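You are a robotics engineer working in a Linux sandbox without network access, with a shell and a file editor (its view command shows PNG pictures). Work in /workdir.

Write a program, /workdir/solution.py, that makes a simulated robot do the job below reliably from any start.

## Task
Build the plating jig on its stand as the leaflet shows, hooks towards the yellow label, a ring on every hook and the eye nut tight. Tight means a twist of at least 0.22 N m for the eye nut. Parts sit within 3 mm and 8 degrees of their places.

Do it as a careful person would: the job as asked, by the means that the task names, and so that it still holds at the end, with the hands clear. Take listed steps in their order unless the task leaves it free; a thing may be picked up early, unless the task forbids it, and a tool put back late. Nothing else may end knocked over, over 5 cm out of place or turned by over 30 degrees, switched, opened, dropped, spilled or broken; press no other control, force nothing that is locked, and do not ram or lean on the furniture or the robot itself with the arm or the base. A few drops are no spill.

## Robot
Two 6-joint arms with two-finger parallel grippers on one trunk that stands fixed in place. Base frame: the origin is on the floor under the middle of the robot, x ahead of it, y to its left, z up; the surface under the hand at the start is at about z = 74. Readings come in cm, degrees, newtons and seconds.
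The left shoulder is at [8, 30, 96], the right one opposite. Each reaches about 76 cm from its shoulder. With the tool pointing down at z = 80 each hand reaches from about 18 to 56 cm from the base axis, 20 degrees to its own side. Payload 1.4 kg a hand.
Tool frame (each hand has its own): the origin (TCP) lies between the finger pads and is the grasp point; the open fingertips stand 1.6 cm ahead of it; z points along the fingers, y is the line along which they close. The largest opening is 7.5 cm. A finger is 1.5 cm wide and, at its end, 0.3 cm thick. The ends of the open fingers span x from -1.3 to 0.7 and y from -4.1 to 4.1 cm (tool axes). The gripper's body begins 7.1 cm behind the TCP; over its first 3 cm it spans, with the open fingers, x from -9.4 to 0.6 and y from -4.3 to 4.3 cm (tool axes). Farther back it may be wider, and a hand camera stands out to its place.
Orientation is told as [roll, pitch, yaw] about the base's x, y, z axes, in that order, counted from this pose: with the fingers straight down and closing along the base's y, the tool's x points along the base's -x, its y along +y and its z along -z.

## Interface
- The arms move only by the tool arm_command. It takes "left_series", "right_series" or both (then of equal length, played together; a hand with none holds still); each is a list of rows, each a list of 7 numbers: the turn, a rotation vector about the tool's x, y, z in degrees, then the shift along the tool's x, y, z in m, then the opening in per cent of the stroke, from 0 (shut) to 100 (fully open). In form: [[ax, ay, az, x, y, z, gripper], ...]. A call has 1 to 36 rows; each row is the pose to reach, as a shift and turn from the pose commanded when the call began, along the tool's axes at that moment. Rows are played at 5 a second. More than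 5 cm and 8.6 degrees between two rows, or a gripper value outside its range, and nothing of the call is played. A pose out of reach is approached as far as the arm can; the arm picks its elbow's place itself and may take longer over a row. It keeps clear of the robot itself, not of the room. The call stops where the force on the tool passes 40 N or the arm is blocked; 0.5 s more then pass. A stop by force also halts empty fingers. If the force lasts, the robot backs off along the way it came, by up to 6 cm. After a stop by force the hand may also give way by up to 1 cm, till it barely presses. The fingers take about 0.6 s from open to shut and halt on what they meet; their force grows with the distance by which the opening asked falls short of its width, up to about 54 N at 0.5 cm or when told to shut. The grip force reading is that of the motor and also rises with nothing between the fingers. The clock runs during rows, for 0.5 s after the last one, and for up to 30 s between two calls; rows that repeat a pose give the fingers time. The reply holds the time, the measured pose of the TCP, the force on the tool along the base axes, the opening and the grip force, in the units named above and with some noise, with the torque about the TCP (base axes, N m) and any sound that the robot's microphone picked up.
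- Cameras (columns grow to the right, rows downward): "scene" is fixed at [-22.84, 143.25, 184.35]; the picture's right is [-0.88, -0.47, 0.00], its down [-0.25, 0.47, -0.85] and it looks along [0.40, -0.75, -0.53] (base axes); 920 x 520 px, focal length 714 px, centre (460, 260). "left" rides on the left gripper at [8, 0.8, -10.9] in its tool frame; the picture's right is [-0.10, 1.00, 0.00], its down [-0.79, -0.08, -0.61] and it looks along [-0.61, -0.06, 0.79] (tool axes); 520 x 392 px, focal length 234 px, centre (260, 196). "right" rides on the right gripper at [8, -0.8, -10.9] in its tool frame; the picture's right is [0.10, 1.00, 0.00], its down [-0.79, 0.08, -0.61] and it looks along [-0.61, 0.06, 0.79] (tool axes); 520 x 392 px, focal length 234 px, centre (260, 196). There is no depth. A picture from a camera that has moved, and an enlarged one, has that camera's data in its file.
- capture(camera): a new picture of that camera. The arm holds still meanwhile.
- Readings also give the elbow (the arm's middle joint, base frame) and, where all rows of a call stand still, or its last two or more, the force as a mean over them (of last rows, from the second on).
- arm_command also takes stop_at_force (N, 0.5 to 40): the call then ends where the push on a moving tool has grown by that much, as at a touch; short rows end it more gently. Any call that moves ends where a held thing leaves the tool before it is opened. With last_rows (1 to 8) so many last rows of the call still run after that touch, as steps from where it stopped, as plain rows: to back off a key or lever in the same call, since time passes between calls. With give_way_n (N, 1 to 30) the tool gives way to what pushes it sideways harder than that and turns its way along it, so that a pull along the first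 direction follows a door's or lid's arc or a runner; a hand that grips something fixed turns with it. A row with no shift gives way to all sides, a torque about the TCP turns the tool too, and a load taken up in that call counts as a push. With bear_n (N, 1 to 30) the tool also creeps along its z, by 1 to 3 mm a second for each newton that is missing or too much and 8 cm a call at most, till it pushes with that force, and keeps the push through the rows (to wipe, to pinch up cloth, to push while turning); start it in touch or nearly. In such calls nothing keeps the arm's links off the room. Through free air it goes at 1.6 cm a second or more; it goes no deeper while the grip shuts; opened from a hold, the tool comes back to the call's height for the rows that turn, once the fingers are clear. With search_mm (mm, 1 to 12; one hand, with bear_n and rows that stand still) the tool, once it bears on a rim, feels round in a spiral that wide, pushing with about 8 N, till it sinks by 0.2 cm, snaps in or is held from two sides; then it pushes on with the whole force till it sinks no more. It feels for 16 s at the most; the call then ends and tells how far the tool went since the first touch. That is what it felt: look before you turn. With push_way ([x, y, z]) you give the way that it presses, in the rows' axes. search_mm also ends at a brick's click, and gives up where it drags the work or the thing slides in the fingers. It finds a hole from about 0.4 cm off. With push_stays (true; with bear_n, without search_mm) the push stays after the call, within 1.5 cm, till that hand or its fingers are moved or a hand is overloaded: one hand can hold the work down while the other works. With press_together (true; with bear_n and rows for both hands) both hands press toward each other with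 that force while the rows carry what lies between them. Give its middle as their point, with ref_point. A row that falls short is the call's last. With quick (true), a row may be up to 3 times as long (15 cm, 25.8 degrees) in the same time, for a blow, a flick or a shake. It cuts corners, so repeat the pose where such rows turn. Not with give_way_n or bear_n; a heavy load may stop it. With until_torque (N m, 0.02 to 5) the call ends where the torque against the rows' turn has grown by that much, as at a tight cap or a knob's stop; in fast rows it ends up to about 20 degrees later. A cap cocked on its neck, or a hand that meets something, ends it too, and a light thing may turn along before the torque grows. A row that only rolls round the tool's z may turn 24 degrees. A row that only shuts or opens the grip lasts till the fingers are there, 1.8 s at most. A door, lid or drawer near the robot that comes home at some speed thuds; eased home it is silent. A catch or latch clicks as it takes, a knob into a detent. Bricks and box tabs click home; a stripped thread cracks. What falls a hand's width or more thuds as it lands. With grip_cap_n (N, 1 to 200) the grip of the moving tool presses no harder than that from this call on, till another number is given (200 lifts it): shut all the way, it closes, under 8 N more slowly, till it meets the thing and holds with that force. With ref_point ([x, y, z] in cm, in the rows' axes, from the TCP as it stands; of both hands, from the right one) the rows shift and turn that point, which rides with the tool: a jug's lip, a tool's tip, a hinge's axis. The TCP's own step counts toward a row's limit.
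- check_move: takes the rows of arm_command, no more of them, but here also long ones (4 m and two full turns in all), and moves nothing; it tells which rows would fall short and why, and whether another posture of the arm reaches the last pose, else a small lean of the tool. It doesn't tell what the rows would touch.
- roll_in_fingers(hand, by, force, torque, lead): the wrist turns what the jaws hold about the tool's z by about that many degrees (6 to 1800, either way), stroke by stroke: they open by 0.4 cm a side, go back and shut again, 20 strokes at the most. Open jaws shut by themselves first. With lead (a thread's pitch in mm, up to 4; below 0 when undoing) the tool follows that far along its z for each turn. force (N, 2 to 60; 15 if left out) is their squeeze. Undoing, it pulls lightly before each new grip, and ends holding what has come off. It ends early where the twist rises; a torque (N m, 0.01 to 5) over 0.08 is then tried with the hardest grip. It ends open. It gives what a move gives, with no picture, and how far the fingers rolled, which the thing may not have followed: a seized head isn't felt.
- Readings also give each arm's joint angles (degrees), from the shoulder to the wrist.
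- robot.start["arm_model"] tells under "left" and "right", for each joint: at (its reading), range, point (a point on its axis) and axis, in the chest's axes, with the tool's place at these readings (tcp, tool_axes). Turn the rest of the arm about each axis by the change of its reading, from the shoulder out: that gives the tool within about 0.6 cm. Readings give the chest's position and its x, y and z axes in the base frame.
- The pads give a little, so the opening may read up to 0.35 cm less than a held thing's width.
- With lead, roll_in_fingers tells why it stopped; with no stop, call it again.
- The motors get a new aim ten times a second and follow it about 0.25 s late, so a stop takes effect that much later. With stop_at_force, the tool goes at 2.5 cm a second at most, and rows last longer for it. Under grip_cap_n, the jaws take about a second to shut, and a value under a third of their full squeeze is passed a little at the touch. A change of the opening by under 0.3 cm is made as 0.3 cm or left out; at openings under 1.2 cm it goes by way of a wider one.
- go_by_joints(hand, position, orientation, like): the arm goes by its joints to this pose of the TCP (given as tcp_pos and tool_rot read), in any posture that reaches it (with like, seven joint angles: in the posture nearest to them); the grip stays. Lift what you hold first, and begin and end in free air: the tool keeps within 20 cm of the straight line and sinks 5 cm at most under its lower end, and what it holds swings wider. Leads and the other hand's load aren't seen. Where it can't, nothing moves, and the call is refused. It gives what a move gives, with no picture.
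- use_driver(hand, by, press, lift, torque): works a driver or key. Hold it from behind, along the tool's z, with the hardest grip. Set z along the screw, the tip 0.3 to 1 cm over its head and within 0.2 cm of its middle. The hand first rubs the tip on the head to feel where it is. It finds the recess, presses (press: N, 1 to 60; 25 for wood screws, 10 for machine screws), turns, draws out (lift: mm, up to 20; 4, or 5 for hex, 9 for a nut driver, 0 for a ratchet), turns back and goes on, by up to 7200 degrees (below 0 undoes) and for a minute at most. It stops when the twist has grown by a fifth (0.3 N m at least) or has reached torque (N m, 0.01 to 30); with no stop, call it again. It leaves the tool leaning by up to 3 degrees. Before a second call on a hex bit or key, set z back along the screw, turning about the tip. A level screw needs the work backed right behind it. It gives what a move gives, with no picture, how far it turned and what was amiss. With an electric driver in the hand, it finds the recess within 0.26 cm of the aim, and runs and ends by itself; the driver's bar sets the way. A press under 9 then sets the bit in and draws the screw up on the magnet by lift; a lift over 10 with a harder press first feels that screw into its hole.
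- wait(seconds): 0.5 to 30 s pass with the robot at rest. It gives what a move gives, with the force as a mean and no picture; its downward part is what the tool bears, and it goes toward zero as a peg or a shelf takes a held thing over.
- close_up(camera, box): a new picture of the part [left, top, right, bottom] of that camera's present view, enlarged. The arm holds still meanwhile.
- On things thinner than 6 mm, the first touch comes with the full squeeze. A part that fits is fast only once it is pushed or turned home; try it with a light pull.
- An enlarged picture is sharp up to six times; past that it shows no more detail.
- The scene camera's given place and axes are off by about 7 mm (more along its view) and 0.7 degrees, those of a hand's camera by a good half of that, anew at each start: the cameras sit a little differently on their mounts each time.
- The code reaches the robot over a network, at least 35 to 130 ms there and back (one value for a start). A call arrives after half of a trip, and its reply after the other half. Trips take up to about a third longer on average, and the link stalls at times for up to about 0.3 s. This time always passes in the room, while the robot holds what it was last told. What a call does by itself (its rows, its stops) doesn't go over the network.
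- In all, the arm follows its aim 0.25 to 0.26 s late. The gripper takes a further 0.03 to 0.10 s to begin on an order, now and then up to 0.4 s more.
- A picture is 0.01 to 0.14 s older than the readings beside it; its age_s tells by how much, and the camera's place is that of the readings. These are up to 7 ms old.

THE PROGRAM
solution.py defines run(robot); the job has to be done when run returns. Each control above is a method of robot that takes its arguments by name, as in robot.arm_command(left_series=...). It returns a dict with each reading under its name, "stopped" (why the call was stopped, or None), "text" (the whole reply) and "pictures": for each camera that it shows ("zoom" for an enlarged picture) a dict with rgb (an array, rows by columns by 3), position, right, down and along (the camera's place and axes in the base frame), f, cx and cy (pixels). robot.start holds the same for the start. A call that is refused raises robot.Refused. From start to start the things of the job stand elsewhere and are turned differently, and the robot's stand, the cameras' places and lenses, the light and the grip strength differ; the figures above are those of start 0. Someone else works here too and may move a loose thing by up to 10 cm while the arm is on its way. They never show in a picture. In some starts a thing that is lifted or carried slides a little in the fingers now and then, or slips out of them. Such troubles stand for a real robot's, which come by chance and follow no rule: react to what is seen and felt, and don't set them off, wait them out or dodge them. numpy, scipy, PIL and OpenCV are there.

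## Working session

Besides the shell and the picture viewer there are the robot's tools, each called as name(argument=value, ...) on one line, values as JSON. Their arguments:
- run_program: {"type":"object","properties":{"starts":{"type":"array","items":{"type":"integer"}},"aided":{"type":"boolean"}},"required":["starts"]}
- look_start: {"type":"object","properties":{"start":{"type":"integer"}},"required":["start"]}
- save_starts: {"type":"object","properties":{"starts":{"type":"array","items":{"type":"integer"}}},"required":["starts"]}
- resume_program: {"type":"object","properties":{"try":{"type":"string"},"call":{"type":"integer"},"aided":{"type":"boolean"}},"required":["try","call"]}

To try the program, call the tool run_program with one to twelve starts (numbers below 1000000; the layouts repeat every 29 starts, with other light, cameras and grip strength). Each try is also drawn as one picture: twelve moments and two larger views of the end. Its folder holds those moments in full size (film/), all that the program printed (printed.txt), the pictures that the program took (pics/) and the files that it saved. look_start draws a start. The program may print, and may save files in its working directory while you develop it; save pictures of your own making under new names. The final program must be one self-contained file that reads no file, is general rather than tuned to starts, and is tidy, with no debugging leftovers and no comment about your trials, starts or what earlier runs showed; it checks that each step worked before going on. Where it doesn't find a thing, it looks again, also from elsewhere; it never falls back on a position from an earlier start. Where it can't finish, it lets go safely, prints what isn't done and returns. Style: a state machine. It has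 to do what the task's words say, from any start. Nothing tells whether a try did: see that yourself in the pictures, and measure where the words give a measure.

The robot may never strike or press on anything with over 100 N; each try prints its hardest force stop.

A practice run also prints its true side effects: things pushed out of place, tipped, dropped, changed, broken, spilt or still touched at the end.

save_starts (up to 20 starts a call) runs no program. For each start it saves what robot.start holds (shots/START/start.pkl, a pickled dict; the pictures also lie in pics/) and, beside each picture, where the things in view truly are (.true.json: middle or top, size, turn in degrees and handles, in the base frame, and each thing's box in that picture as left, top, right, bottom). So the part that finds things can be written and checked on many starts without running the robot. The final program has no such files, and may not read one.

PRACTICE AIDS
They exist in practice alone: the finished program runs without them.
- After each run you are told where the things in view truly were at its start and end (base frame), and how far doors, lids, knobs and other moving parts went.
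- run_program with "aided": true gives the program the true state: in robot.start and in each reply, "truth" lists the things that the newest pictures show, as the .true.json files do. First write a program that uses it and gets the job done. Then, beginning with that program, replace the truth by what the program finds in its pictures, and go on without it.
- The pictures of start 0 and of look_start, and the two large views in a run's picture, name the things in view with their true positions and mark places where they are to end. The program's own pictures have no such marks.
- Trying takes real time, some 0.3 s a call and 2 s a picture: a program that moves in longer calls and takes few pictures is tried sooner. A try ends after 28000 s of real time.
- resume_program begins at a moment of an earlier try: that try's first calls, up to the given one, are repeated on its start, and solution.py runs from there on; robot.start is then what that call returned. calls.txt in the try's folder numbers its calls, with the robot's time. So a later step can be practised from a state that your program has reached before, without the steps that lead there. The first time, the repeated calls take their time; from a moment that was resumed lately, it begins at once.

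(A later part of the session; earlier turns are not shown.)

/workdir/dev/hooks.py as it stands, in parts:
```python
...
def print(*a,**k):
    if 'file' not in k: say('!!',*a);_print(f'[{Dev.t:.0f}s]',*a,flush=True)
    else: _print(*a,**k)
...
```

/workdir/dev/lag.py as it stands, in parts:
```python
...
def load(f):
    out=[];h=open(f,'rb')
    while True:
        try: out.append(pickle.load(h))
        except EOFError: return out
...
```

```bash
cd /workdir; sed -n 1,300p src/g_job.py
```

```text
# ---------------------------------------------------------------- the job

FIRST_LOOKOUTS = ((52, 15), (52, 45), (52, -10))
LOOKOUTS = ((-17, 5), (-15, 35), (8, 33), (0, 0), (-15, -26), (2, -28), (10, -10), (-22, -8), (12, 14), (-5, 20))
AROUND = ((0, 0), (-10, 0), (0, 14), (0, -14), (10, 0))
IN_GRIP = spread(0.12, 0.03, 0.12, 1.0, 2.0, 1.0)
RING_IN_GRIP = spread(0.15, 0.04, 0.15, 5.0, 4.0, 3.0)
SLIDING = spread(0.4, 0.05, 0.4, 5.0, 10.0, 4.0)
DROPPED_IN_SLOT = spread(0.15, 1.2, 0.04, 2.0, 5.0, 2.0)
ASKEW = 6.5
THREAD_LEAD, FULL_TWIST, ENOUGH_TWIST = 0.16, 0.35, 0.3
PATIENCE, MOST_STEPS = 9, 700


class Builder:
    """The state machine: each state does its step, checks it and returns the next state."""

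    def __init__(self, robot):
        self.bench = Bench(robot)
        self.planner = Planner(self.bench)
        self.berths, self.given_up, self.inspected = [], [], False
        self.plan, self.goal, self.escape = None, None, []
        self.troubles = self.searches = 0
        self.swing, self.wound, self.undoing, self.idle_twists = None, 0.0, False, [0.1]

    def run(self):
        state = self.survey
        for _ in range(MOST_STEPS):
            try:
                state = state()
            except (Trouble, np.linalg.LinAlgError) as trouble:
                print(f"{state.__name__}: {trouble}")
                self.troubles += 1
                state = self.recover if self.troubles < 2 * PATIENCE else None
            if state is None:
                break
        self.finish()

    # ------------------------------------------------------------ finding

    def near_stand(self, offset):
        return self.bench.all_of("stand")[0].world()[:2, 3] + offset

    def scan_spot(self, spot, fallen):
        """Scans a part of the table with a hand that can see it."""
        bench, (x, y) = self.bench, spot
        points = block((x - 4, x + 4), (y - 4, y + 4), (TABLE + 1,))
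        for hand in bench.hands[::1 if y > 5 else -1]:
            bench.park(bench.other(hand))
            if bench.go_and_see(hand, points, (28, 40) if fallen else (38, 52), (40, 75) if x > 45 else (58, 80),
                                left_out=bench.things, alone=True):
                bench.scan(hand, points, fallen)
                return

    def survey(self):
        bench = self.bench
        for hand in bench.hands:
            if hand.pose()[2, 3] < TABLE + 20:
                hand.line(shift(-8, 0, 14) @ hand.pose(), 1.0)
                bench.park(hand)
        for spot in FIRST_LOOKOUTS * 3:
            if not bench.all_of("stand"):
                self.scan_spot(spot + 2 * RANDOM.normal(size=2), False)
        for count, offset in enumerate(LOOKOUTS * 3 * len(bench.all_of("stand"))):
            if count < 5 or bench.missing():
                self.scan_spot(self.near_stand(offset) + RANDOM.normal(size=2) * count / 8, False)
        return self.begin if bench.all_of("stand") and bench.all_of("leaflet") else None

    def begin(self):
        corners = np.vstack([carry(T, shape.corners) for shape, T in self.bench.solids()])
        self.bench.surveyed, self.bench.edges = True, ConvexHull(corners[:, :2]).equations
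        self.berths = post_berths(self.bench.all_of("stand")[0])
        return self.choose

    def seek(self, thing):
        """Looks at a thing from up to three sides, with empty hands; says whether it is where it should be."""
        bench, things = self.bench, [thing.parent, thing] if thing.support() in ("stand", "bar") else [thing]
        for elevations, aside in (((12, 42), 0), ((40, 70), 25), ((20, 55), -25)):
            points = thing.corners()
            for hand in bench.hands[::1 if points[0, 1] > 5 else -1]:
                azimuths = azimuth_of(points[0] - hand.origin[:3, 3]) / 2 + aside + np.array([-25, 25])
                if bench.go_and_see(hand, points, (22, 36), elevations, azimuths, [thing.parent, thing], alone=True):
                    if bench.look(hand, things, points, 2.5)[-1]:
                        return True
                    break
        return False

    def dropped_in(self, thing):
        """Looks whether a lost part has dropped into a berth, or a slot of the rack, right below it."""
        slots = [Berth(kind, rack, slot, None, DROPPED_IN_SLOT)
                 for kind, slot in RING_SLOTS for rack in self.bench.all_of("rack")]
        last_seen = thing.world()
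        for berth in self.next_berths() + slots:
            off = np.abs(berth.place() - last_seen)[:2, 3]
            if berth.kind == thing.kind and off[0] < 2.2 and off[1] < 3.5:
                thing.put(berth.anchor, berth.rest, berth.slack)
                if self.seek(thing):
                    if berth not in slots:
                        self.fill(berth, thing)
                    return
        thing.lose(last_seen)

    def search(self):
        """Looks for parts that have moved or fallen: where they were last, round there, then all over the table."""
        bench = self.bench
        self.searches += 1
        lost = [thing for thing in bench.things if thing.lost and not thing.sought]
        for thing in lost:
            self.dropped_in(thing)
            thing.sought = True
        kinds = {thing.kind for thing in lost} or set(bench.missing())
        spots = [thing.world()[:2, 3] + offset for thing in lost for offset in AROUND]
        for spot in spots + [self.near_stand(offset) for offset in LOOKOUTS]:
            if kinds.intersection(bench.missing()):
                self.scan_spot(spot + self.searches * RANDOM.normal(size=2), True)
        for berth in self.berths:
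            if berth.thing is not None and berth.thing.lost and berth.kind not in bench.missing():
                berth.thing = None
        return self.choose

    # ------------------------------------------------------------ choosing

    def next_berths(self):
        """The empty berths of the leaflet's next step."""
        empty = [berth for berth in self.berths if berth.thing is None and berth not in self.given_up]
        return [berth for berth in empty if berth is empty[0] or berth.kind == empty[0].kind in RING_KINDS]

    def loose(self, kind):
        placed = [berth.thing for berth in self.berths]
        return [thing for thing in self.bench.all_of(kind) if thing not in placed and not thing.tries["given up"]]

    def choose(self):
        berths = self.next_berths()
        if any(thing.lost and not thing.sought for thing in self.bench.things):
            return self.search
        if not berths:
            return None if self.inspected else self.inspect
        things = sorted(self.loose(berths[0].kind), key=lambda thing: thing.world()[0, 3])
        if not things and self.searches < 2:
            return self.search
        if self.troubles >= PATIENCE:
            return self.give_up
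        if things and things[0].kind == "nut" and things[0].support() == "stand":
            return self.face_nut
        self.planner.whim = np.clip(0.5 * (self.troubles - 1), 0, 2)
        self.plan = self.planner.plan(things, berths)
        if self.plan is None:
            self.troubles += PATIENCE // 3
        return self.choose if self.plan is None else self.reach

    def give_up(self):
        """Goes on without one ring; without a part of the stack nothing more can be built."""
        berths = self.next_berths()
        self.given_up += berths[:1] if berths[0].kind in RING_KINDS else self.berths
        if self.plan is not None and self.plan.thing.kind == berths[0].kind:
            self.plan.thing.tries["given up"] += 1
        self.troubles = 0
        return self.choose

    # ------------------------------------------------------------ picking

    def reach(self):
        """Brings the open hand before the part and looks whether that is still as planned."""
        bench, (hand, thing, grasp, hold, _) = self.bench, self.plan
        hand.opening, planned = hold.width + GAPE, thing.world() @ grasp
        bench.make_room(hand, planned @ shift(z=[-STAND_OFF, 0]))
        bench.travel(hand, planned @ shift(z=-STAND_OFF))
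        thing.stir(0.3)
        if not bench.look(hand, [thing])[0]:
            if thing.support() == "table" or thing.support() != "hand" and not self.seek(thing):
                thing.lose(thing.world())
            raise Trouble(f"the {thing.kind} does not show before the hand")
        distance, angle = apart(planned, thing.world() @ grasp)
        if distance > 1.2 or angle > 12:
            raise Trouble(f"the {thing.kind} is not as it was seen")
        return self.grasp

    def grasp(self):
        hand, thing, grasp, hold, _ = self.plan
        self.escape = [hand.pose()]
        hand.line(thing.world() @ grasp @ shift(z=-1.5), 0.4)
        self.bench.look(hand, [thing])
        T = thing.world() @ grasp
        hand.line(T, 0.2, free=False)
        back = unit(-T[:3, 2] + [0, 0, 0.5 * (thing.support() == "table")])
        hand.settle(T, 1.2 * back, np.array([0.2, 0.2, 0.2]))
        if np.linalg.norm(hand.miss(T)) > 0.6:
            raise Trouble(f"the fingers did not get round the {thing.kind}")
        error = step_of(inverse(hand.pose()) @ thing.world() @ grasp)
        if not max(hold.width - 0.5, 0.1) < hand.grip(0, 4) < hold.width + 0.4:
            raise Trouble(f"the {thing.kind} is not between the fingers")
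        held, support, lift = nudge(error * [1, 0, 1, 0, 1, 0]) @ inverse(grasp), thing.support(), lift_for(thing)
        thing.put(hand.tool, held, in_own_axes(RING_IN_GRIP if thing.kind in RING_KINDS else IN_GRIP, held),
                  in_own_axes(SLIDING, held))
        hand.load, hand.hold, self.escape = thing, hold, []
        if support == "hand":
            return self.part_hands
        if not hold.lifts:
            return self.pull
        if support == "bar":
            return self.straighten
        hand.line(shift(z=lift) @ hand.pose(), 0.3)
        self.bench.look(hand, [thing])
        return self.bring

    def pull(self):
        self.goal = self.plan.berth.rest
        self.plan.hand.line(self.way_in()[-1], 0.25, free=False)
        return self.release

    def offer(self):
        """Holds a ring out for the other hand, which takes it in a way that suits a hook."""
        bench, (giver, ring, *_) = self.bench, self.plan
        ring.tries["offered"] += 1
        self.troubles += ring.tries["offered"] > 2
        found = self.planner.handover(giver, self.next_berths()) if ring.tries["offered"] % 5 else None
        if found is None:
            return self.put_aside
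        joints, plan = found
        bench.park(plan.hand)
        bench.travel(giver, giver.frames(joints)[-1])
        ring.stir(0.15)
        bench.look(giver, [ring])
        self.plan, bench.giver = plan, giver.parts() + [(CAMERA, giver.pose())]
        return self.reach

    def part_hands(self):
        taker, giver = self.plan.hand, self.bench.other(self.plan.hand)
        giver.load, self.bench.giver = None, []
        giver.grip(giver.hold.width + LET_GO, 3)
        giver.line(giver.pose() @ shift(z=-2 * STAND_OFF), 0.3)
        self.bench.park(giver)
        self.bench.look(taker, [taker.load])
        return self.bring

    # ------------------------------------------------------------ placing

    def way_in(self):
        """The tool's poses on the way into the berth, by the newest beliefs."""
        return self.plan.berth.base() @ self.plan.berth.way @ self.goal @ inverse(self.plan.thing.T)

    def bring(self):
        """Carries the part to where the way into a berth begins."""
        hand, thing, _, _, berth = self.plan
        berths = [each for each in self.next_berths() if each.kind == thing.kind and self.troubles < PATIENCE]
        found = self.planner.deliver(hand, [berth] if berth.anchor is None else berths)
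        if found is None:
            return self.offer if thing.kind in RING_KINDS and berths else self.put_aside
        berth, self.goal = found
        self.plan = self.plan._replace(berth=berth)
        self.bench.make_room(hand, self.way_in()[:1])
        self.bench.travel(hand, self.way_in()[0])
        if berth.anchor is None:
            return self.set_down
        return self.hang if thing.kind in RING_KINDS else self.thread

    def watchers(self, points, azimuths, elevations):
        """The free hand, if it can be brought to see the points, and the working one."""
        hand, thing, _, _, berth = self.plan
        other = self.bench.other(hand)
        placed = self.bench.go_and_see(other, points, (22, 36), elevations, azimuths, [berth.anchor, thing])
        return [other, hand] if placed else [hand]

    def watch_stud(self):
        """Looks at the stud and the part over it; says whether both showed."""
        hand, thing, _, _, berth = self.plan
        azimuths = np.sort(azimuth_of(hand.pose()[:, 2]) + hand.sign * np.array([50, 105]))
        points = carry(berth.base(), block((-0.7, 0.7), (-0.7, 0.7), (STUD_TOP - 2.5, STUD_TOP + 3)))
        watchers = self.watchers(points, azimuths, (8, 35))[::-1]
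        return np.array([self.bench.look(each, [berth.anchor, thing], points) for each in watchers], bool).any(0).all()

    def thread(self):
        """Brings the part over the stud, then lowers it down the post."""
        hand, thing, _, _, berth = self.plan
        berth.anchor.stir(0.2)
        thing.stir(0.15)
        if not self.watch_stud():
            raise Trouble(f"the {thing.kind} does not show over the stud")
        tolerance = {"tube": 0.25, "bar": 0.15}.get(thing.kind, 0.08)
        for _ in range(3):
            T = self.on_post(berth.entry + 0.6)
            hand.line(T, 0.15)
            hand.settle(T, (0, 0, 1.2), np.array([tolerance, tolerance, 0.45]))
            self.watch_stud()
            if np.linalg.norm(hand.miss(self.on_post(0))[:2]) < 1.5 * tolerance:
                break
        self.escape = [self.way_in()[0]]
        if thing.kind == "nut":
            berth.rest, self.wound, self.undoing = self.goal, 0.0, False
            self.lower(-0.25, 0.08, 0.5)
            return self.release
        self.lower(berth.entry - 1.0, 0.08, 0.6)
        self.bench.make_room(hand, self.way_in())
        if berth.entry > 3.4:
            self.lower(berth.entry - 3.4, 0.12, 0.7)
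        for rise in berth.way[2:-1, 2, 3]:
            self.lower(rise, 0.35, 1.5)
        self.lower(0, 0.3, 0.4)
```

```bash
cd /workdir; sed -n 300,600p src/g_job.py; cat dev/hooks.py; cat dev/x6.py
```

```text
        self.lower(0, 0.3, 0.4)
        return self.release

    def on_post(self, rise):
        """The tool's pose when the part is so high above its berth."""
        return self.plan.berth.base() @ shift(z=rise) @ self.goal @ inverse(self.plan.thing.T)

    def lower(self, rise, pace, tolerance):
        """Lowers the part; where it catches, stirs it with more and more pressure."""
        hand, T = self.plan.hand, self.on_post(rise)
        hand.line(T, pace, free=False)
        for radius, press in ((0.15, 0.7), (0.25, 1.5), (0.35, 2.0), (0.2, 4.0)):
            if hand.miss(T)[2] > tolerance:
                hand.stir_round(T, radius, press)
        if hand.miss(T)[2] > tolerance:
            raise Trouble(f"the {self.plan.thing.kind} does not go down the post")

    def watch_hook(self, whole_bar=False):
        """Looks at bar and ring, first from the front; says for each look whether they showed."""
        _, ring, _, _, berth = self.plan
        bar, seen = berth.anchor, []
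        points = np.vstack([ring.corners(), carry(berth.place(), ring.shape.corners)])
        for hand in self.watchers(points, (-40, 40), (8, 40)):
            if whole_bar:
                self.bench.look(hand, [bar.parent, bar], bar.corners())
            seen.append(self.bench.look(hand, [bar, ring], points, 2.5))
        return np.array(seen, bool)

    def way_over_hook(self):
        """The way in, but with the hook aimed at the middle of what the fingers leave open of the ring."""
        way, ring = self.way_in(), self.plan.thing
        outward = unit(self.goal[:3, :3] @ (carry(inverse(ring.T), (0, 0, 1.2)) * [0, 1, 1]))
        return shift(*np.outer([0.3, 0.3, 0.3, 0.15, 0], self.plan.berth.base()[:3, :3] @ outward).T) @ way

    def hang(self):
        """Slips the ring over its hook and looks whether it is round it."""
        hand, ring, _, _, berth = self.plan
        bar = berth.anchor
        bar.stir(0.8)
        ring.stir(0.2)
        if not self.watch_hook(whole_bar=True).any(0).all():
            raise Trouble(f"the {ring.kind} does not show before its hook")
        way = self.way_over_hook()
        self.bench.make_room(hand, way)
        self.escape = [way[0]]
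        hand.line(way[1], 0.15)
        hand.settle(way[1], -1.2 * berth.base()[:3, 0], np.array([0.5, 0.25, 0.25]))
        self.escape = [way[2], way[0]]
        hand.trace(np.concatenate([between(hand.pose(), way[2]), between(way[2], way[3])]), 0.1, free=False)
        bar.stir(0.8)
        ring.stir(0.4)
        seen = self.watch_hook().any(0).all()
        x, y, z = (inverse(berth.base() @ berth.dip) @ ring.world())[:3, 3]
        if not seen or x < -0.65 or math.hypot(y, z) > 1.2:
            raise Trouble(f"the {ring.kind} did not go over its hook")
        return self.seat

    def straighten(self):
        """A ring that hung askew has been gripped again; this lifts it off the hook's dip, to seat it anew."""
        hand, ring, _, _, berth = self.plan
        berth.thing, seen = None, inverse(berth.base()) @ ring.world()
        self.goal = berth.goals[np.argmin([apart(seen, goal)[1] for goal in berth.goals] + 30 * berth.costs)]
        self.escape = list(self.way_over_hook()[[3, 2, 0]])
        hand.line(shift(z=0.6) @ self.way_in()[-1], 0.1, free=False)
        self.bench.look(hand, [berth.anchor, ring], ring.corners(), 2.5)
        return self.seat

    def seat(self):
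        way = self.way_over_hook()
        self.escape = list(way[[3, 2, 0]])
        self.plan.hand.line(way[-1], 0.1, free=False)
        return self.release

    def set_down(self):
        self.plan.thing.stir(0.15)
        self.bench.look(self.plan.hand, [self.plan.thing])
        self.plan.hand.line(self.way_in()[-1], 0.2, free=False)
        return self.release

    def put_aside(self):
        """Sets the held part on a free spot of the table, to take it anew."""
        berth = self.planner.aside(self.plan.hand)
        if berth is None:
            raise Trouble(f"there is no room for the {self.plan.thing.kind}")
        self.plan, self.troubles = self.plan._replace(berth=berth), self.troubles + 1
        return self.bring

    def release(self):
        hand, thing, _, hold, berth = self.plan
        hand.load, self.escape = None, [hand.pose() @ shift(z=-STAND_OFF)]
        thing.put(berth.anchor, berth.rest, berth.slack)
        hand.grip(hold.width + LET_GO, 3)
        self.back_out()
        return self.check_ring if thing.support() == "bar" else self.check

    def check(self):
        hand, thing, _, _, berth = self.plan
        if not self.bench.look(hand, [thing])[0]:
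            thing.lose(thing.world())
            raise Trouble(f"the {thing.kind} does not show where it was put")
        if berth.anchor is not None:
            self.fill(berth, thing)
        return self.choose

    def check_ring(self):
        """A ring counts as hung when it shows from the front; if it hangs askew, it is gripped once more."""
        _, ring, _, _, berth = self.plan
        berth.anchor.stir(0.4)
        self.fill(berth, ring)
        seen = self.watch_hook()[:-1, 1]
        if not (seen.any() or self.seek(ring)):
            ring.lose(ring.world())
            raise Trouble(f"the {ring.kind} is not on its hook")
        turned = np.degrees(rotation_vector(ring.T[:3, :3]))
        if math.hypot(turned[2], turned[0] * (ring.kind == "triangle ring")) > ASKEW and ring.tries["seated"] < 2:
            ring.tries["seated"] += 1
            self.plan = self.planner.direct([ring], [berth])
            return self.choose if self.plan is None else self.reach
        return self.choose

    def fill(self, berth, thing):
        """Books a part as placed; a bar brings four hooks. The nut counts only once it is tight."""
        if thing.kind != "nut":
            berth.thing, self.troubles, self.searches, self.inspected = thing, 0, 0, False
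        if thing.kind == "bar":
            kind = RING_KINDS[sum(each.kind == "bar" and each.thing is not None for each in self.berths) - 1]
            after = self.berths.index(berth) + 1
            self.berths[after:after] = [HookBerth(kind, thing, place) for place in HOOK_PLACES]

    def inspect(self):
        """Looks once more at every ring, as later steps may have knocked one off."""
        hooks = [berth for berth in self.berths if berth.kind in RING_KINDS and berth.thing is not None]
        for berth in sorted(hooks, key=lambda berth: berth.rest[1, 3]):
            ring, sought = berth.thing, berth.thing.lost
            ring.put(berth.anchor, berth.rest, berth.slack)
            berth.anchor.stir(0.4)
            if not self.seek(ring):
                ring.lose(ring.world())
                ring.sought = sought
        self.inspected = True
        return self.choose

    # ------------------------------------------------------------ the nut

    def round_stud(self, T, degrees):
        """Poses that carry T clockwise round the stud, sinking with the thread."""
        base, angles = self.plan.berth.base(), np.linspace(0, degrees, int(abs(degrees) / 3) + 1)
        return base @ shift(z=-THREAD_LEAD * angles / 360) @ turn("z", -angles) @ inverse(base) @ T

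    def stroke(self):
        """Where the next stroke grips the nut's eye, flat or across, and how far it can turn from there."""
        nut, (pitch, middle), sense = self.plan.thing, self.swing, -1 if self.undoing else 1
        unused = (55 + sense * (middle - azimuth_of(nut.world()[:, 0]))) % 90
        eye = carry(self.plan.berth.base(), (0, 0, nut.T[2, 3] + EYE_CENTRE))
        return shift(*eye) @ pointing(middle + sense * (55 - unused), pitch) @ shift(z=-0.2), sense * (100 - unused)

    def face_nut(self):
        """Brings an open hand before the nut on the stud."""
        nut = self.loose("nut")[0]
        hand, *self.swing = self.planner.swing(nut)
        self.plan = Plan(hand, nut, None, Hold(None, WIDE_GAPE - GAPE, 0), self.next_berths()[0])
        hand.opening = WIDE_GAPE
        self.bench.park(self.bench.other(hand))
        self.bench.travel(hand, self.stroke()[0] @ shift(z=-STAND_OFF))
        self.bench.look(hand, [nut.parent, nut], nut.corners(), 2.5)
        return self.wind

    def twist(self):
        return self.plan.hand.reply[self.plan.hand.side + "_wrist_torque"][2]

    def wind(self):
        """One stroke: the open hand swings back round the nut's eye, grips it and turns it."""
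        hand, nut, _, _, berth = self.plan
        hand.anchor()
        hand.line(self.stroke()[0], 1.0)
        self.escape = [hand.pose() @ shift(z=-STAND_OFF)]
        nut.stir(0.4)
        if not self.bench.look(hand, [berth.anchor, nut], nut.corners(), 2.5)[1]:
            nut.lose(nut.world())
            raise Trouble("the nut does not show on the stud")
        T, degrees = self.stroke()
        distance, angle = apart(hand.pose(), T)
        if distance > 0.35 or angle > 5:
            hand.line(T, 0.5)
        else:
            T = shift(*-hand.miss(T)) @ hand.pose()
        if hand.grip(0, 3) < 0.3:
            raise Trouble("the nut is not between the fingers")
        before = hand.pose()
        ran = hand.trace(self.round_stud(T, degrees), 0.55, free=False, press=1.0,
                         until_torque=0.6 if self.undoing else 0.27)
        self.book_turn(before)
        if not self.undoing and (not ran or self.twist() > np.median(self.idle_twists) + 0.12):
            return self.tighten
        self.idle_twists += [] if self.undoing else [self.twist()]
        hand.grip(WIDE_GAPE, 3)
        self.undoing &= self.wound > -90 and ran
        if self.wound > 8 * 360:
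            raise Trouble("the nut does not come tight")
        return self.wind

    def book_turn(self, before):
        """Moves the nut by as much as the hand has turned it."""
        hand, nut, _, _, berth = self.plan
        turned = (azimuth_of(before[:, 1]) - azimuth_of(hand.pose()[:, 1]) + 180) % 360 - 180
        nut.T = berth.rest = shift(z=-THREAD_LEAD * turned / 360) @ nut.T @ turn("z", -turned)
        self.wound += turned
        self.escape = [hand.pose() @ shift(z=-STAND_OFF)]

    def tighten(self):
        """Turns on in small steps and reads the twist, less what the arm's own friction shows as twist."""
        hand, nut, _, _, berth = self.plan
        before, twists = hand.pose(), [0.0]
        path, spare = hand.solve(self.round_stud(before, 24)[1:])
        for goal in path[np.minimum.accumulate(spare) > 0]:
            hand.steer([goal] * 3, free=False)
            twists.append(self.twist() - np.median(self.idle_twists))
            if twists[-1] > FULL_TWIST or len(twists) > 3 and twists[-1] < max(max(twists) - 0.07, 0.08):
                break
        hand.line(hand.pose(), 0.3, free=False)
        self.book_turn(before)
        hand.grip(WIDE_GAPE, 3)
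        if max(twists) < ENOUGH_TWIST - 0.02 * min(nut.tries["firm"], 3):
            nut.tries["firm"] += max(twists) > 0.2
            return self.wind
        if self.wound < 540 and nut.T[2, 3] > NUT_SEAT + 0.25:
            self.undoing = True
            raise Trouble("the nut binds above its seat")
        berth.thing, self.troubles = nut, 0
        self.back_out()
        return self.choose

    # ------------------------------------------------------------ when things go wrong, and the end

    def back_out(self):
        """Leaves a tight place by the poses noted on the way in."""
        while self.escape:
            try:
                self.plan.hand.line(self.escape.pop(0), 0.25, free=False)
            except Trouble as trouble:
                print(f"backing out: {trouble}")

    def recover(self):
        """Backs out, then goes on with the part if it is still held."""
        if not self.berths:
            return self.survey
        if self.escape and self.plan.hand.load is None:
            self.plan.hand.grip(self.plan.hold.width + GAPE, 3)
        self.back_out()
        self.bench.giver = []
        for hand in self.bench.hands:
            if hand.load is not None:
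                hand.grip(0)
                self.plan = Plan(hand, hand.load, None, hand.hold, self.plan.berth)
                return self.bring if hand.hold.lifts else self.release
        return self.choose

    def finish(self):
        """Lets go of what is still held, takes the hands clear and tells what is not done."""
        self.bench.giver = []
        for hand in self.bench.hands:
            try:
                if hand.load is not None:
                    height, hand.load = hand.load.corners()[:, 2].min() - TABLE, None
                    hand.line(shift(z=-height) @ hand.pose(), 0.2, free=False, stop_at_force=20)
                    hand.grip(hand.hold.width + GAPE, 3)
                self.bench.park(hand)
            except Trouble as trouble:
                print(f"the {hand.side} hand is not clear: {trouble}")
        left = Counter(berth.kind for berth in self.berths if berth.thing is None or berth.thing.lost)
        if not self.berths:
            print("Not done: nothing is built, as the stand or the leaflet was not found.")
        elif left:
            print("Not done:", ", ".join(f"{count} x {kind}" for kind, count in left.items()))
        else:
            print("The jig is built.")


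def run(robot):
    Builder(robot).run()


# ================= practice hooks =================
import pickle, time, os, sys, traceback, types
np.set_printoptions(precision=2, suppress=True, linewidth=200)
class OutOfTime(BaseException): pass
import signal
def _alarm(*a): raise OutOfTime()
try: signal.signal(signal.SIGVTALRM,_alarm);signal.setitimer(signal.ITIMER_VIRTUAL,900)
except Exception: pass
class Dev: limit=1500; n=0; calls=0; t=0; pend=None; verbose=True; log=None; stop=None
def six(T): return step_of(T)*[1,1,1,57.296,57.296,57.296]
def say(*a):
    if Dev.log is None: Dev.log=open('log.txt','w')
    print(f'[{Dev.t:.0f}s c{Dev.calls}]',*a,flush=True,file=Dev.log)
_print=print
def print(*a,**k):
    if 'file' not in k: say('!!',*a);_print(f'[{Dev.t:.0f}s]',*a,flush=True)
    else: _print(*a,**k)
class Spy:
    def __init__(s,robot): s.r=robot;s.start=robot.start;s.Refused=robot.Refused
    def __getstate__(s): return {}
    def __getattr__(s,name):
        if name.startswith('__') or name=='r': raise AttributeError(name)
        f=getattr(s.r,name)
        def call(**kw):
            if Dev.t>Dev.limit or Dev.calls>Dev.limit*1.2 or time.process_time()>900: raise OutOfTime()
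            r=f(**kw);Dev.calls+=1;Dev.t=r.get('time',Dev.t)
            if r.get('stopped'): say('STOPPED',r['stopped'])
            for line in r.get('text','').split('\n'):
                if any(w in line.lower() for w in('sound','heard','microphone','out of reach')): say('  >>',line)
            return r
        return call
def flush_picture():
    if Dev.pend is None: return
    view,name,marks=Dev.pend;Dev.pend=None
    im=np.ascontiguousarray(view.rgb[:,:,::-1].astype(np.uint8))
    for px,col in marks:
        for p in px: cv2.rectangle(im,(int(p[0]),int(p[1])),(int(p[0]),int(p[1])+1),col,-1)
    cv2.imwrite(name,np.ascontiguousarray(im[::-1,::-1]),[1,88])
_picture=Hand.picture
def picture(self,box=None):
    flush_picture();v=_picture(self,box);Dev.n+=1;v.n=Dev.n;v.side=self.side;v.call=Dev.calls;Dev.pend=(v,f'o{Dev.n:03d}.jpg',[]);return v
Hand.picture=picture
_fit=Bench.fit
def fit(self,view,thing,*a,**k):
    if self.surveyed and getattr(Dev,'keep',0):
        view.refresh();T=thing.world()
        pickle.dump(dict(call=view.call,n=view.n,kind=thing.kind,camera=view.camera,cast=view.cast,T=T,prior=self.belief.relative(thing,view.frame,T[:3,3])[1],slack=thing.slack,
            things=[(t.kind,t.world()) for t in self.things if t is not thing and not t.lost],hands=[(h.width,h.frames(h.joints)) for h in self.hands],held=any(h.load is thing for h in self.hands)),open('fits.pkl','ab'))
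    r=_fit(self,view,thing,*a,**k);f=thing.last_fit
    if r is not None:
        if Dev.pend and Dev.pend[0] is view:
            view.refresh();Dev.pend[2].append((view.project(outline(view,thing.shape,thing.world(),self.hiders(thing),7)[0]),(255,0,255) if r else (0,0,255)))
    if Dev.verbose and (self.surveyed or (thing.kind not in RING_KINDS and r is not None)): say(f'  p{view.n} {view.side[0]} f{view.focal:.0f} {thing.kind} {"ok" if r else "NO"} q{f.quality:.2f} n{f.count} s{f.surprise:.0f}',f.step*[1,1,1,57.3,57.3,57.3])
    return r
Bench.fit=fit
_steer=Hand.steer
def steer(self,goals,free=True,**o):
    before=self.joints.copy();r=_steer(self,goals,free,**o);T=self.frames(goals[-1])[-1]
    pickle.dump(dict(side=self.side,call=Dev.calls,state=getattr(Dev,'state',''),ran=r,free=free,goals=np.array(goals),before=before,aim=self.aim.copy(),reading=self.reading.copy(),joints=self.joints.copy(),heading=self.heading.copy(),lag=self.lag.copy(),
        load=self.load and (self.load.kind,self.load.T),ft=self.reply[self.side+'_ft_force']+self.reply[self.side+'_wrist_torque']),open('moves.pkl','ab'))
    say(f'  mv {self.side[0]} {len(goals)} at',self.pose()[:3,3],'miss',self.miss(T),f'{apart(self.pose(),T)[1]:.1f} F',self.reply[self.side+'_ft_force'],'w',self.width);return r
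Hand.steer=steer
_grip=Hand.grip
def grip(self,*a,**k):
    r=_grip(self,*a,**k);say('  grip',a,r,self.reply[self.side+'_grasp_force']);return r
Hand.grip=grip
def report(bench):
    for t in bench.things:
        if t.kind not in RING_KINDS: say(t.kind,six(t.world()),'LOST'*t.lost)
    for h in bench.hands: say(h.side,h.linkage.offsets,six(h.base.T),'lag',h.lag.T.ravel(),'cast',h.cast)
def checkpoint(b,name):
    m=types.ModuleType(__name__);m.__dict__.update(globals());old=sys.modules.get(__name__);sys.modules[__name__]=m
    for h in b.bench.hands: h.reply={k:v for k,v in h.reply.items() if k!='pictures'}
    pickle.dump((b,Dev.calls,Dev.n),open(name,'wb'))
    if old is not None: sys.modules[__name__]=old
class Unp(pickle.Unpickler):
    def find_class(s,mod,name): return globals()[name] if name in globals() and not mod.startswith(('numpy','scipy','builtins','collections')) else super().find_class(mod,name)
def restore(name,robot):
    b,Dev.calls,Dev.n=Unp(open(name,'rb')).load()
    for h in b.bench.hands: h.robot=robot
    for t in b.bench.things: t.shape=SHAPES[t.kind]
    return b
def traced(name):
    f=getattr(Builder,name)
    def g(self):
        say(f'== {name}',f'cpu {time.process_time():.0f}');Dev.state=name
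        if name in('choose',):
            checkpoint(self,f'ck{Dev.calls:04d}.pkl')
            if not getattr(Dev,'rep',0): Dev.rep=1;report(self.bench)
            if getattr(Dev,'only',None): self.berths=[b for k,b in enumerate(self.berths) if k in Dev.only];Dev.only=None
            if Dev.stop and Dev.stop(self): return None
        r=f(self)
        if r is not None and r.__name__=='reach':
            p=self.plan;say('  plan',p.hand.side,p.thing.kind,p.thing.world()[:3,3],'z',(p.thing.world()@p.grasp)[:3,2],'cost %.2f'%p.hold.cost,'w',p.hold.width,'to',(p.berth.base()@p.berth.rest)[:3,3])
        return r
    g.__name__=name;setattr(Builder,name,g)
for _n in 'survey search choose give_up reach grasp pull offer part_hands bring thread hang straighten seat set_down put_aside release check check_ring face_nut wind tighten inspect recover finish'.split():
    if hasattr(Builder,_n): traced(_n)
def go(robot,ck=None,state='survey'):
    try:
        robot=Spy(robot);b=Builder(robot) if ck is None else restore(ck,robot)
        if state!='survey': b.survey=getattr(b,state)
        b.run()
        report(b.bench)
    except OutOfTime: _print('OUT OF TIME')
    finally: flush_picture()
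def run(robot):
    Dev.keep=1;Dev.limit=1700
    Dev.stop=lambda b: Dev.t<150 and b.bench.missing() and not any(x.thing for x in b.berths)
    go(robot)
```

```bash
cd /workdir; cat dev/mock.py; cat dev/off.py; nproc; free -g; ls shots | head -50; ls runs | tail -12
```

```text
# offline dry run: ideal arms, no pictures.  usage: [F=failure rate] [V=1] python dev/mock.py layouts...
import sys,glob,pickle,time,os
src=''.join(open(f).read() for f in sorted(glob.glob('/workdir/src/*.py')))
open('/tmp/mock_src%d.py'%os.getpid(),'w').write(src)
exec(compile(src,'/tmp/mock_src%d.py'%os.getpid(),'exec'))
np.set_printoptions(precision=1,suppress=True,linewidth=200)
LAY=pickle.load(open('/workdir/dev/lay.pkl','rb'));START=pickle.load(open('/workdir/shots/0/start.pkl','rb'))
V=int(os.environ.get('V',0));F=float(os.environ.get('F',0));NOISE=float(os.environ.get('N',0))
class R:
    start=START
    class Refused(Exception):pass
class M: t=0;pics=0;b=None;state='';worst={};rng=None
def play(self,aims,**o):
    aims=np.array(aims);M.t+=len(aims)/5+0.7
    b=M.b.bench;p=M.b.plan
    out=[p.thing] if p is not None and M.state not in('reach','bring') else []
    g=b.giver;near=M.state=='part_hands' or (M.state=='recover')
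    c=b.clearance(self,aims,left_out=out,opening=self.width if self.opening==0 else self.opening,alone=near).min()
    if c<M.worst.get(M.state,(0.0,))[0]: M.worst[M.state]=(round(c,2),p and p.thing.kind[:2])
    self.aim=self.joints=self.reading=aims[-1].copy();self.linkage.read(self.joints)
    self.width=self.opening if self.opening>0 else p.hold.width
    tight=M.b.wound>1150
    self.reply={'stopped':None,'text':'',self.side+'_wrist_torque':[0,0,0.5 if tight else 0.1]}
    if self.load is not None and M.rng.random()<F/4: self.width=0;self.check_load()
    return not(o.get('until_torque') and tight)
SOFTNESS[:]=0;Hand.play=play;Hand.learn_lag=lambda *a:None;Hand.anchor=lambda s:None
def look(self,hand,things,*a,**k):
    M.pics+=1
    for t in things:
        if NOISE and t.parent is hand.tool and M.state=='grasp': t.T=nudge(NOISE*M.rng.normal(size=6)*([.15,.03,.15,.06,.06,.04] if t.kind in RING_KINDS else [.1,.02,.1,.01,.03,.01]))@t.T
        if F and t.support()=='bar' and M.state=='check_ring' and M.rng.random()<0.1: t.T=t.T@turn('z',10)
    return [M.rng.random()>=F for t in things]
Bench.look=look;Bench.fit_fingers=lambda *a:None
def scan(self,hand,points,fallen):
    M.pics+=1
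    for kind in self.missing():
        if M.rng.random()<0.5:
            t=Thing(self.belief,kind,None,shift(*points.mean(0)),ON_TABLE);t.lost=True
            rests=resting(kind,True);rest=rests[M.rng.integers(len(rests)) if kind!='bar' else 0]
            sp=M.b.planner.free_spots(t,5,rest);t.put(None,sp[-1],ON_TABLE);self.things.append(t)
            if V: print('   found',kind,t.T[:3,3],t.T[:3,2])
Bench.scan=scan
def stand_of(l): r=min(LAY[l]['large ring']);return np.array([r[0]+13.1,r[1]+22.2])
def build(l,seed):
    rng=M.rng=np.random.default_rng(seed)
    b=M.b=Builder(R());be=b.bench;s=stand_of(l)
    for h in be.hands:
        h.lag[:]=0;h.aim=h.joints=h.reading=PARKED.copy();h.linkage.read(h.joints)
        if NOISE: h.base.T=h.base.T@nudge(rng.normal(size=6)*[.4,.4,.4,.008,.008,.008]);h.linkage.offsets=rng.normal(size=6)*[1,.7,1,1.5,1.5,2];h.linkage.read(h.joints)
    def add(kind,x,y,yaw):
        t=Thing(be.belief,kind,None,shift(x,y,TABLE)@turn('z',yaw)@resting(kind)[0],ON_TABLE);be.things.append(t);return t
    add('stand',*s,0);rack=add('rack',*(s+[-6.8,-30]),0)
    be.things+=[Thing(be.belief,k,rack,T,IN_SLOT) for k,T in RING_SLOTS]
    add('leaflet',*(s+([13.5,-rng.uniform(15,28)] if seed%2 else [12,-17])),0 if seed%2 else -20)
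    for x,y,a in LAY[l]['hook bar']:
        T=shift(x,y)@turn('z',a+90)@shift(1.15);add('bar',T[0,3],T[1,3],a+90)
    for x,y,a in LAY[l]['spacer tube']: add('tube',x,y,a)
    spots=[np.array(t[:2])-stand_of(k) for k in range(28) for t in LAY[k]['spacer tube']]+[(-24,-32),(-23,-43),(-20,-20)]*6
    for kind in ['tube']*(3-len(LAY[l]['spacer tube']))+['bar']*(3-len(LAY[l]['hook bar']))+['washer','nut']:
        for _ in range(999):
            p=s+spots[rng.integers(len(spots))] if kind!='bar' else s+[rng.uniform(-25,10),rng.uniform(25,40)]
            pts=np.array([[*p,TABLE+0.7]]) if kind!='bar' else np.array([[p[0],p[1]+d,TABLE+.7] for d in(-12,-6,0,6,12)])
            if p[0]>23 and min(sh.distance(carry(inverse(T),pts)).min() for sh,T in be.solids())>4:break
        add(kind,*p,rng.uniform(0,360)*(kind!='bar'))
    b.begin();b.survey=b.choose;return b
def traced(name):
    f=getattr(Builder,name)
    def g(self):
        M.state=name;t=time.process_time()
        try: r=f(self)
        finally: M.cpu[name]=M.cpu.get(name,0)+time.process_time()-t
        if name in('put_aside','give_up','search'): M.seq.append('<'+name+'>')
        if r is not None and r.__name__=='reach':
            p=self.plan;tag={'offer':'=','check_ring':'^'}.get(name,'')+p.hand.side[0].upper()+p.thing.kind[:2]+('' if p.berth.anchor else '~' if p.hold.lifts else '>');M.seq.append(tag)
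            if V: print(tag,p.thing.world()[:3,3],(p.thing.world()@p.grasp)[:3,2],p.hold.cost,p.berth.place()[:3,3],'t',round(M.t))
            if len(M.seq)>90: return None
        return r
    g.__name__=name;setattr(Builder,name,g)
for n in 'search choose give_up reach grasp pull offer part_hands bring thread hang straighten seat set_down put_aside release check check_ring face_nut wind tighten inspect recover finish'.split(): traced(n)
if __name__=='__main__':
  for a in sys.argv[1:]:
    l,_,seed=a.partition(':');l=int(l);M.t=M.pics=0;M.worst={};M.cpu={};M.seq=[]
    b=build(l,int(seed or l));print('---',l,stand_of(l));b.run()
    print(' '.join(M.seq),'| t',round(M.t),'pics',M.pics,M.worst,{k:round(v) for k,v in M.cpu.items() if v>3},flush=True)
import sys,glob,pickle,json,os,time
src=''.join(open(f).read() for f in sorted(glob.glob('/workdir/src/*.py')))
open('/tmp/off_src.py','w').write(src);exec(compile(src,'/tmp/off_src.py','exec'))
sys.path.insert(0,'/workdir');from mont import mont
np.set_printoptions(precision=2,suppress=True,linewidth=200)
def records(run,name='fits.pkl'):
    f=open(f'/workdir/runs/{run}/{name}','rb');out=[]
    while 1:
        try: out.append(pickle.load(f))
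        except EOFError: return out
class Fr:
    def __init__(s,T): s.T=T
    def world(s): return s.T
def view_of(run,r):
    f=sorted(glob.glob(f'/workdir/runs/{run}/pics/*.png'),key=lambda f:int(os.path.basename(f).split('_')[0]))[r['n']+2];j=json.load(open(f[:-3]+'json'))
    return View(dict(rgb=cv2.imread(f)[:,:,::-1],f=j['f'],cx=j['cx'],cy=j['cy']),Fr(r['camera']),r['cast'])
def others_of(r):
    o=[(SHAPES[k],T) for k,T in r['things']]
    for w,fr in r['hands']: o+=[(hand_shape(round(w,1)),fr[-1])]+[(s,fr[k]) for k,s in LINK_SHAPES.items()]
    return o
def draw(v,shape,T,others,col=(255,0,255),im=None,gap=6):
    im=np.ascontiguousarray(v.rgb[:,:,::-1].astype(np.uint8)) if im is None else im
    for p in v.project(outline(v,shape,T,others,gap)[0]): cv2.rectangle(im,(int(p[0]-.5),int(p[1]-.5)),(int(p[0]+.5),int(p[1]+.5)),col,-1)
    return im
def crop(v,im,shape,T,size=260):
    p=v.project(carry(T,shape.corners));c=(p.max(0)+p.min(0))/2;h=min(np.ptp(p,axis=0).max()/2+15,200)
    M=np.array([[-size/2/h,0,size/2+c[0]*size/2/h],[0,-size/2/h,size/2+c[1]*size/2/h]]);return cv2.warpAffine(im,M,(size,size),flags=cv2.INTER_LINEAR)
2
               total        used        free      shared  buff/cache   available
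Mem:               3           0           3           0           0           3
Swap:              0           0           0
0
1
10
11
12
13
14
15
16
17
18
19
2
20
21
22
23
24
25
26
27
28
29
3
30
31
4
5
58
59
6
7
8
9
018_start15
018_start20
018_start23
019_start0
019_start13
019_start20
019_start23
019_start5
020_start100
020_start107
020_start87
020_start88
```

```bash
cd /workdir; wc /tmp/m1.log; cat /tmp/g2.py; ls dev; ls runs/020_start87 | head -20; ls runs/020_start87/pics | head
```

```text
  323  4799 23575 /tmp/m1.log
exec(open('/workdir/dev/off.py').read())
run=sys.argv[1];mode=sys.argv[2];share=float(sys.argv[3]);ims=[];labs=[];qs=[];t0=time.time()
for r in records(run):
    if r['kind'] not in RING_KINDS: continue
    st='held' if r['held'] else 'hung' if r['T'][2,3]>79 else 'rack'
    if st not in mode: continue
    v=view_of(run,r);sh=SHAPES[r['kind']];o=others_of(r);T=r['T'];B=np.kron(np.eye(2),T[:3,:3])
    f=Fit(v,sh,T,o,r['prior']+share**2*B@r['slack']@B.T);qs.append(f.quality)
    ims.append(crop(v,draw(v,sh,f.pose,o),sh,f.pose,230));labs.append(f"{r['n']} q{f.quality:.2f} s{f.surprise:.0f}")
print(len(ims),np.mean(qs),(time.time()-t0)/len(ims))
mont(ims[:48],'/workdir/v/a.png',8,1,labs)
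ba.py
base.py
cal1.pkl
e1.py
e2.py
e3.py
ed.py
hooks.py
kin.py
lag.py
lay.pkl
mock.py
off.py
pslog.sh
shapes0.py
t1.py
vis.py
x1.py
x2.py
x3.py
x4.py
x5.py
x6.py
calls.txt
ck0074.pkl
ck0103.pkl
ck0135.pkl
ck0211.pkl
ck0226.pkl
ck0385.pkl
film
film.png
fits.pkl
log.txt
moves.pkl
o001.jpg
o002.jpg
o003.jpg
o004.jpg
o005.jpg
o006.jpg
o007.jpg
o008.jpg
000_left.json
000_left.png
000_right.json
000_right.png
000_scene.json
000_scene.png
008_left.json
008_left.png
009_zoom.json
009_zoom.png
```

```bash
cd /workdir; python -c "
import pickle,numpy as np
L=pickle.load(open('dev/lay.pkl','rb'))
for l in sorted(L):
    r=min(L[l]['large ring']);s=np.array([r[0]+13.1,r[1]+22.2])
    print(l,s.round(1),{k:[tuple(np.round(x,0).astype(int).tolist()) for x in v] for k,v in L[l].items() if 'ring' not in k})
"; ls shots/3/pics; python -c "
import json;j=json.load(open('/workdir/shots/3/pics/000_scene.true.json'));print(json.dumps(j)[:1500])"; grep -c . /tmp/m1.log; grep -v '^[LR=^]' /tmp/m1.log | cut -c1-400
```

```text
0 [59.5  8.5] {'spacer tube': [(47, 22, 49), (66, -5, -152), (41, -7, 170)], 'hook bar': [(36, 35, -101), (51, 41, 101), (72, 36, -39)]}
1 [54.5 18.5] {'spacer tube': [(43, 19, -101), (31, -4, -154), (30, 8, -49)], 'hook bar': [(35, 51, -87), (46, 59, 90), (65, 48, -135)]}
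2 [49.5 18.5] {'spacer tube': [(23, -1, 88), (34, 30, -38), (45, 4, 48)], 'hook bar': [(67, 43, 78), (40, 49, 95), (49, 42, -86)]}
3 [54.5  8.5] {'spacer tube': [(39, -3, -166), (38, 13, 155), (33, -17, 158)], 'hook bar': [(31, 44, 73), (44, 49, -90), (62, 28, -35)]}
4 [54.5  8.5] {'spacer tube': [(33, 16, 15), (27, -16, -108), (33, 1, -20)], 'hook bar': [(33, 35, -93), (42, 46, 101), (62, 27, 108)]}
5 [49.5 23.5] {'spacer tube': [(28, 14, -115), (58, 15, -152), (57, 22, -47)], 'hook bar': [(30, 58, 86), (43, 56, -94), (71, 49, 67)]}
6 [54.5  8.5] {'spacer tube': [(48, 27, 66), (36, 1, -128), (44, 7, 148)], 'hook bar': [(30, 38, 90), (38, 32, -93), (67, 36, 27)]}
7 [54.5 13.5] {'spacer tube': [(35, 11, 54), (51, 27, -81), (31, 39, 176)], 'hook bar': [(38, 42, -89), (48, 44, -83), (61, 44, 82)]}
8 [54.5 18.5] {'spacer tube': [(55, 8, 57), (40, 2, 121), (35, 18, -73)], 'hook bar': [(36, 44, 107), (56, 53, 45), (65, 34, -11)]}
9 [49.5  8.5] {'spacer tube': [(41, 10, -150), (41, 25, -38), (45, -5, -8)], 'hook bar': [(39, 46, -76), (67, 37, -97), (51, 32, -94)]}
10 [54.5 13.5] {'spacer tube': [(43, 1, 115), (68, 22, 58), (56, 24, 60)], 'hook bar': [(35, 42, 56), (50, 48, 94), (61, 48, 97)]}
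11 [49.5 13.5] {'spacer tube': [(73, 22, 0), (39, 14, 78), (26, -5, -121)], 'hook bar': [(29, 42, 72), (42, 38, -83), (66, 42, 14)]}
12 [59.5  3.5] {'spacer tube': [(35, 10, 158), (45, -10, -166), (52, -9, 173)], 'hook bar': [(38, 34, -110), (50, 30, -90), (70, 24, -77)]}
13 [54.5  3.5] {'spacer tube': [(30, -17, 142), (66, 5, 57)], 'hook bar': [(38, 36, 90), (49, 35, -91), (73, 22, 166)]}
14 [44.5 18.5] {'spacer tube': [(36, 32, 58), (44, 5, -9), (55, 18, -171)], 'hook bar': [(25, 28, -109), (37, 50, -89), (50, 42, 111)]}
15 [49.5 23.5] {'spacer tube': [(35, 34, -108), (23, 25, -18), (42, 36, 107)], 'hook bar': [(25, 46, 87), (46, 57, -79), (60, 45, 110)]}
16 [59.5  3.5] {'spacer tube': [(38, 6, -139), (51, 7, 135), (38, 13, 39)], 'hook bar': [(41, 34, 104), (52, 29, -90), (71, 21, -19)]}
17 [49.5 13.5] {'spacer tube': [(62, 25, 76), (32, 8, -12), (34, 18, -59)], 'hook bar': [(31, 41, -83), (43, 41, 104), (60, 45, 95)]}
18 [54.5  8.5] {'spacer tube': [(46, -3, 4), (31, 38, 22), (38, 1, 119)], 'hook bar': [(37, 32, -90), (52, 42, 94), (67, 32, 60)]}
19 [49.5 18.5] {'spacer tube': [(34, 29, -69), (37, 22, -63), (30, -8, -65)], 'hook bar': [(31, 47, -92), (48, 44, 78), (72, 33, -78)]}
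20 [59.5 13.5] {'spacer tube': [(41, 4, -80), (47, 44, 164), (46, 2, -1)], 'hook bar': [(36, 40, -79), (60, 27, 1), (75, 48, -65)]}
21 [54.5 18.5] {'spacer tube': [(66, 30, 52), (31, 1, 153), (41, 17, -92)], 'hook bar': [(38, 48, -78), (48, 51, -90), (57, 44, -83)]}
22 [49.5 23.5] {'spacer tube': [(26, 15, -107), (33, 34, -144), (27, -9, 71)], 'hook bar': [(29, 58, 92), (38, 51, 94), (55, 53, 143)]}
23 [54.5  8.5] {'spacer tube': [(39, -1, -113), (36, 9, 92), (60, 19, 142)], 'hook bar': [(33, 41, -118), (46, 38, -92), (76, 32, -18)]}
24 [59.5  8.5] {'spacer tube': [(35, 42, -4), (36, 27, 144), (44, 9, -109)], 'hook bar': [(44, 38, -86), (52, 35, -89), (78, 39, -97)]}
25 [54.5 13.5] {'spacer tube': [(54, 39, 128), (30, 45, 81), (54, 0, 173)], 'hook bar': [(38, 51, 90), (46, 35, -95), (65, 27, -12)]}
26 [49.5 23.5] {'spacer tube': [(35, 18, -103), (29, 20, -93)], 'hook bar': [(31, 61, -105), (70, 52, 127), (50, 56, 112)]}
27 [54.5 18.5] {'spacer tube': [(65, 30, -113), (42, 2, -11), (46, 14, -136)], 'hook bar': [(34, 41, -106), (45, 43, -88), (62, 57, -134)]}
28 [49.5 43.5] {'spacer tube': [(40, 34, 10), (29, 15, 37), (59, 45, -141)], 'hook bar': [(31, 76, -62), (48, 83, -88), (66, 72, 45)]}
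000_left.json
000_left.png
000_left.true.json
000_right.json
000_right.png
000_right.true.json
000_scene.json
000_scene.png
000_scene.true.json
{"time_s": 0.0, "things": [{"name": "spacer tube", "centre": [38.9, -3.3, 77.0], "size": [2.8, 2.7, 6.0], "yaw": -166.0, "tilt": 0, "foot_top_z": [74.0, 80.0], "box": [548, 274, 569, 297]}, {"name": "hook bar", "centre": [31.2, 43.8, 74.8], "size": [26.0, 5.1, 1.6], "yaw": 73.0, "tilt": 0, "foot_top_z": [74.0, 75.6], "box": [211, 306, 359, 351]}, {"name": "large ring", "centre": [41.4, -13.7, 77.4], "size": [4.9, 0.5, 4.9], "yaw": -90.0, "tilt": 4, "foot_top_z": [74.9, 79.8], "box": [603, 265, 632, 275]}, {"name": "large ring", "centre": [45.2, -13.7, 77.4], "size": [4.9, 0.5, 4.9], "yaw": -90.0, "tilt": 4, "foot_top_z": [74.9, 79.8], "box": [602, 244, 630, 252]}, {"name": "large ring", "centre": [49.4, -13.7, 77.4], "size": [4.9, 0.5, 4.9], "yaw": -90.0, "tilt": 4, "foot_top_z": [74.9, 79.8], "box": [600, 221, 628, 229]}, {"name": "large ring", "centre": [54.0, -13.7, 77.4], "size": [4.9, 0.5, 4.9], "yaw": -90.0, "tilt": 4, "foot_top_z": [74.9, 79.8], "box": [598, 195, 626, 206]}, {"name": "spacer tube", "centre": [38.1, 12.9, 77.0], "size": [2.8, 2.7, 6.0], "yaw": 155.0, "tilt": 0, "foot_top_z": [74.0, 80.0], "box": [457, 281, 473, 304]}, {"name": "hook bar", "centre": [43.7, 49.4, 74.8], "size": [26.0, 5.1, 1.6], "yaw": -90.0, "tilt": 0, "foot_top_z": [74.0, 75.6], "box": [183, 254, 297, 284]}, {"name": "triangle ring", "centre": [41.2, -21.5, 77.1], "size": [4.8, 0.4, 4.3], "yaw": -90.0, "tilt": 1, "foot_top_z": [74.9, 79.3], "box": [647, 266, 673, 274]}, {"name": "triang
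323
--- 23 [54.5  8.5]
Not done: 1 x tube, 1 x bar, 1 x washer, 1 x nut
--- 8 [54.5 18.5]
Not done: 1 x tube, 1 x bar, 1 x washer, 1 x nut
--- 10 [54.5 13.5]
Not done: 1 x tube, 1 x bar, 1 x washer, 1 x nut
--- 28 [49.5 43.5]
Not done: 1 x bar, 1 x washer, 1 x nut
--- 5 [49.5 23.5]
Not done: 1 x bar, 1 x washer, 1 x nut
--- 24 [59.5  8.5]
Not done: 1 x washer, 1 x nut
--- 7 [54.5 13.5]
Not done: 1 x nut
--- 12 [59.5  3.5]
Not done: 1 x nut
--- 15 [49.5 23.5]
Not done: 1 x nut
--- 16 [59.5  3.5]
Not done: 1 x washer, 1 x nut
--- 22 [49.5 23.5]
Not done: 1 x washer, 1 x nut
--- 25 [54.5 13.5]
Not done: 1 x tube, 1 x bar, 1 x washer, 1 x nut
--- 26 [49.5 23.5]
The jig is built.
--- 27 [54.5 18.5]
The jig is built.
--- 11 [49.5 13.5]
The jig is built.
```

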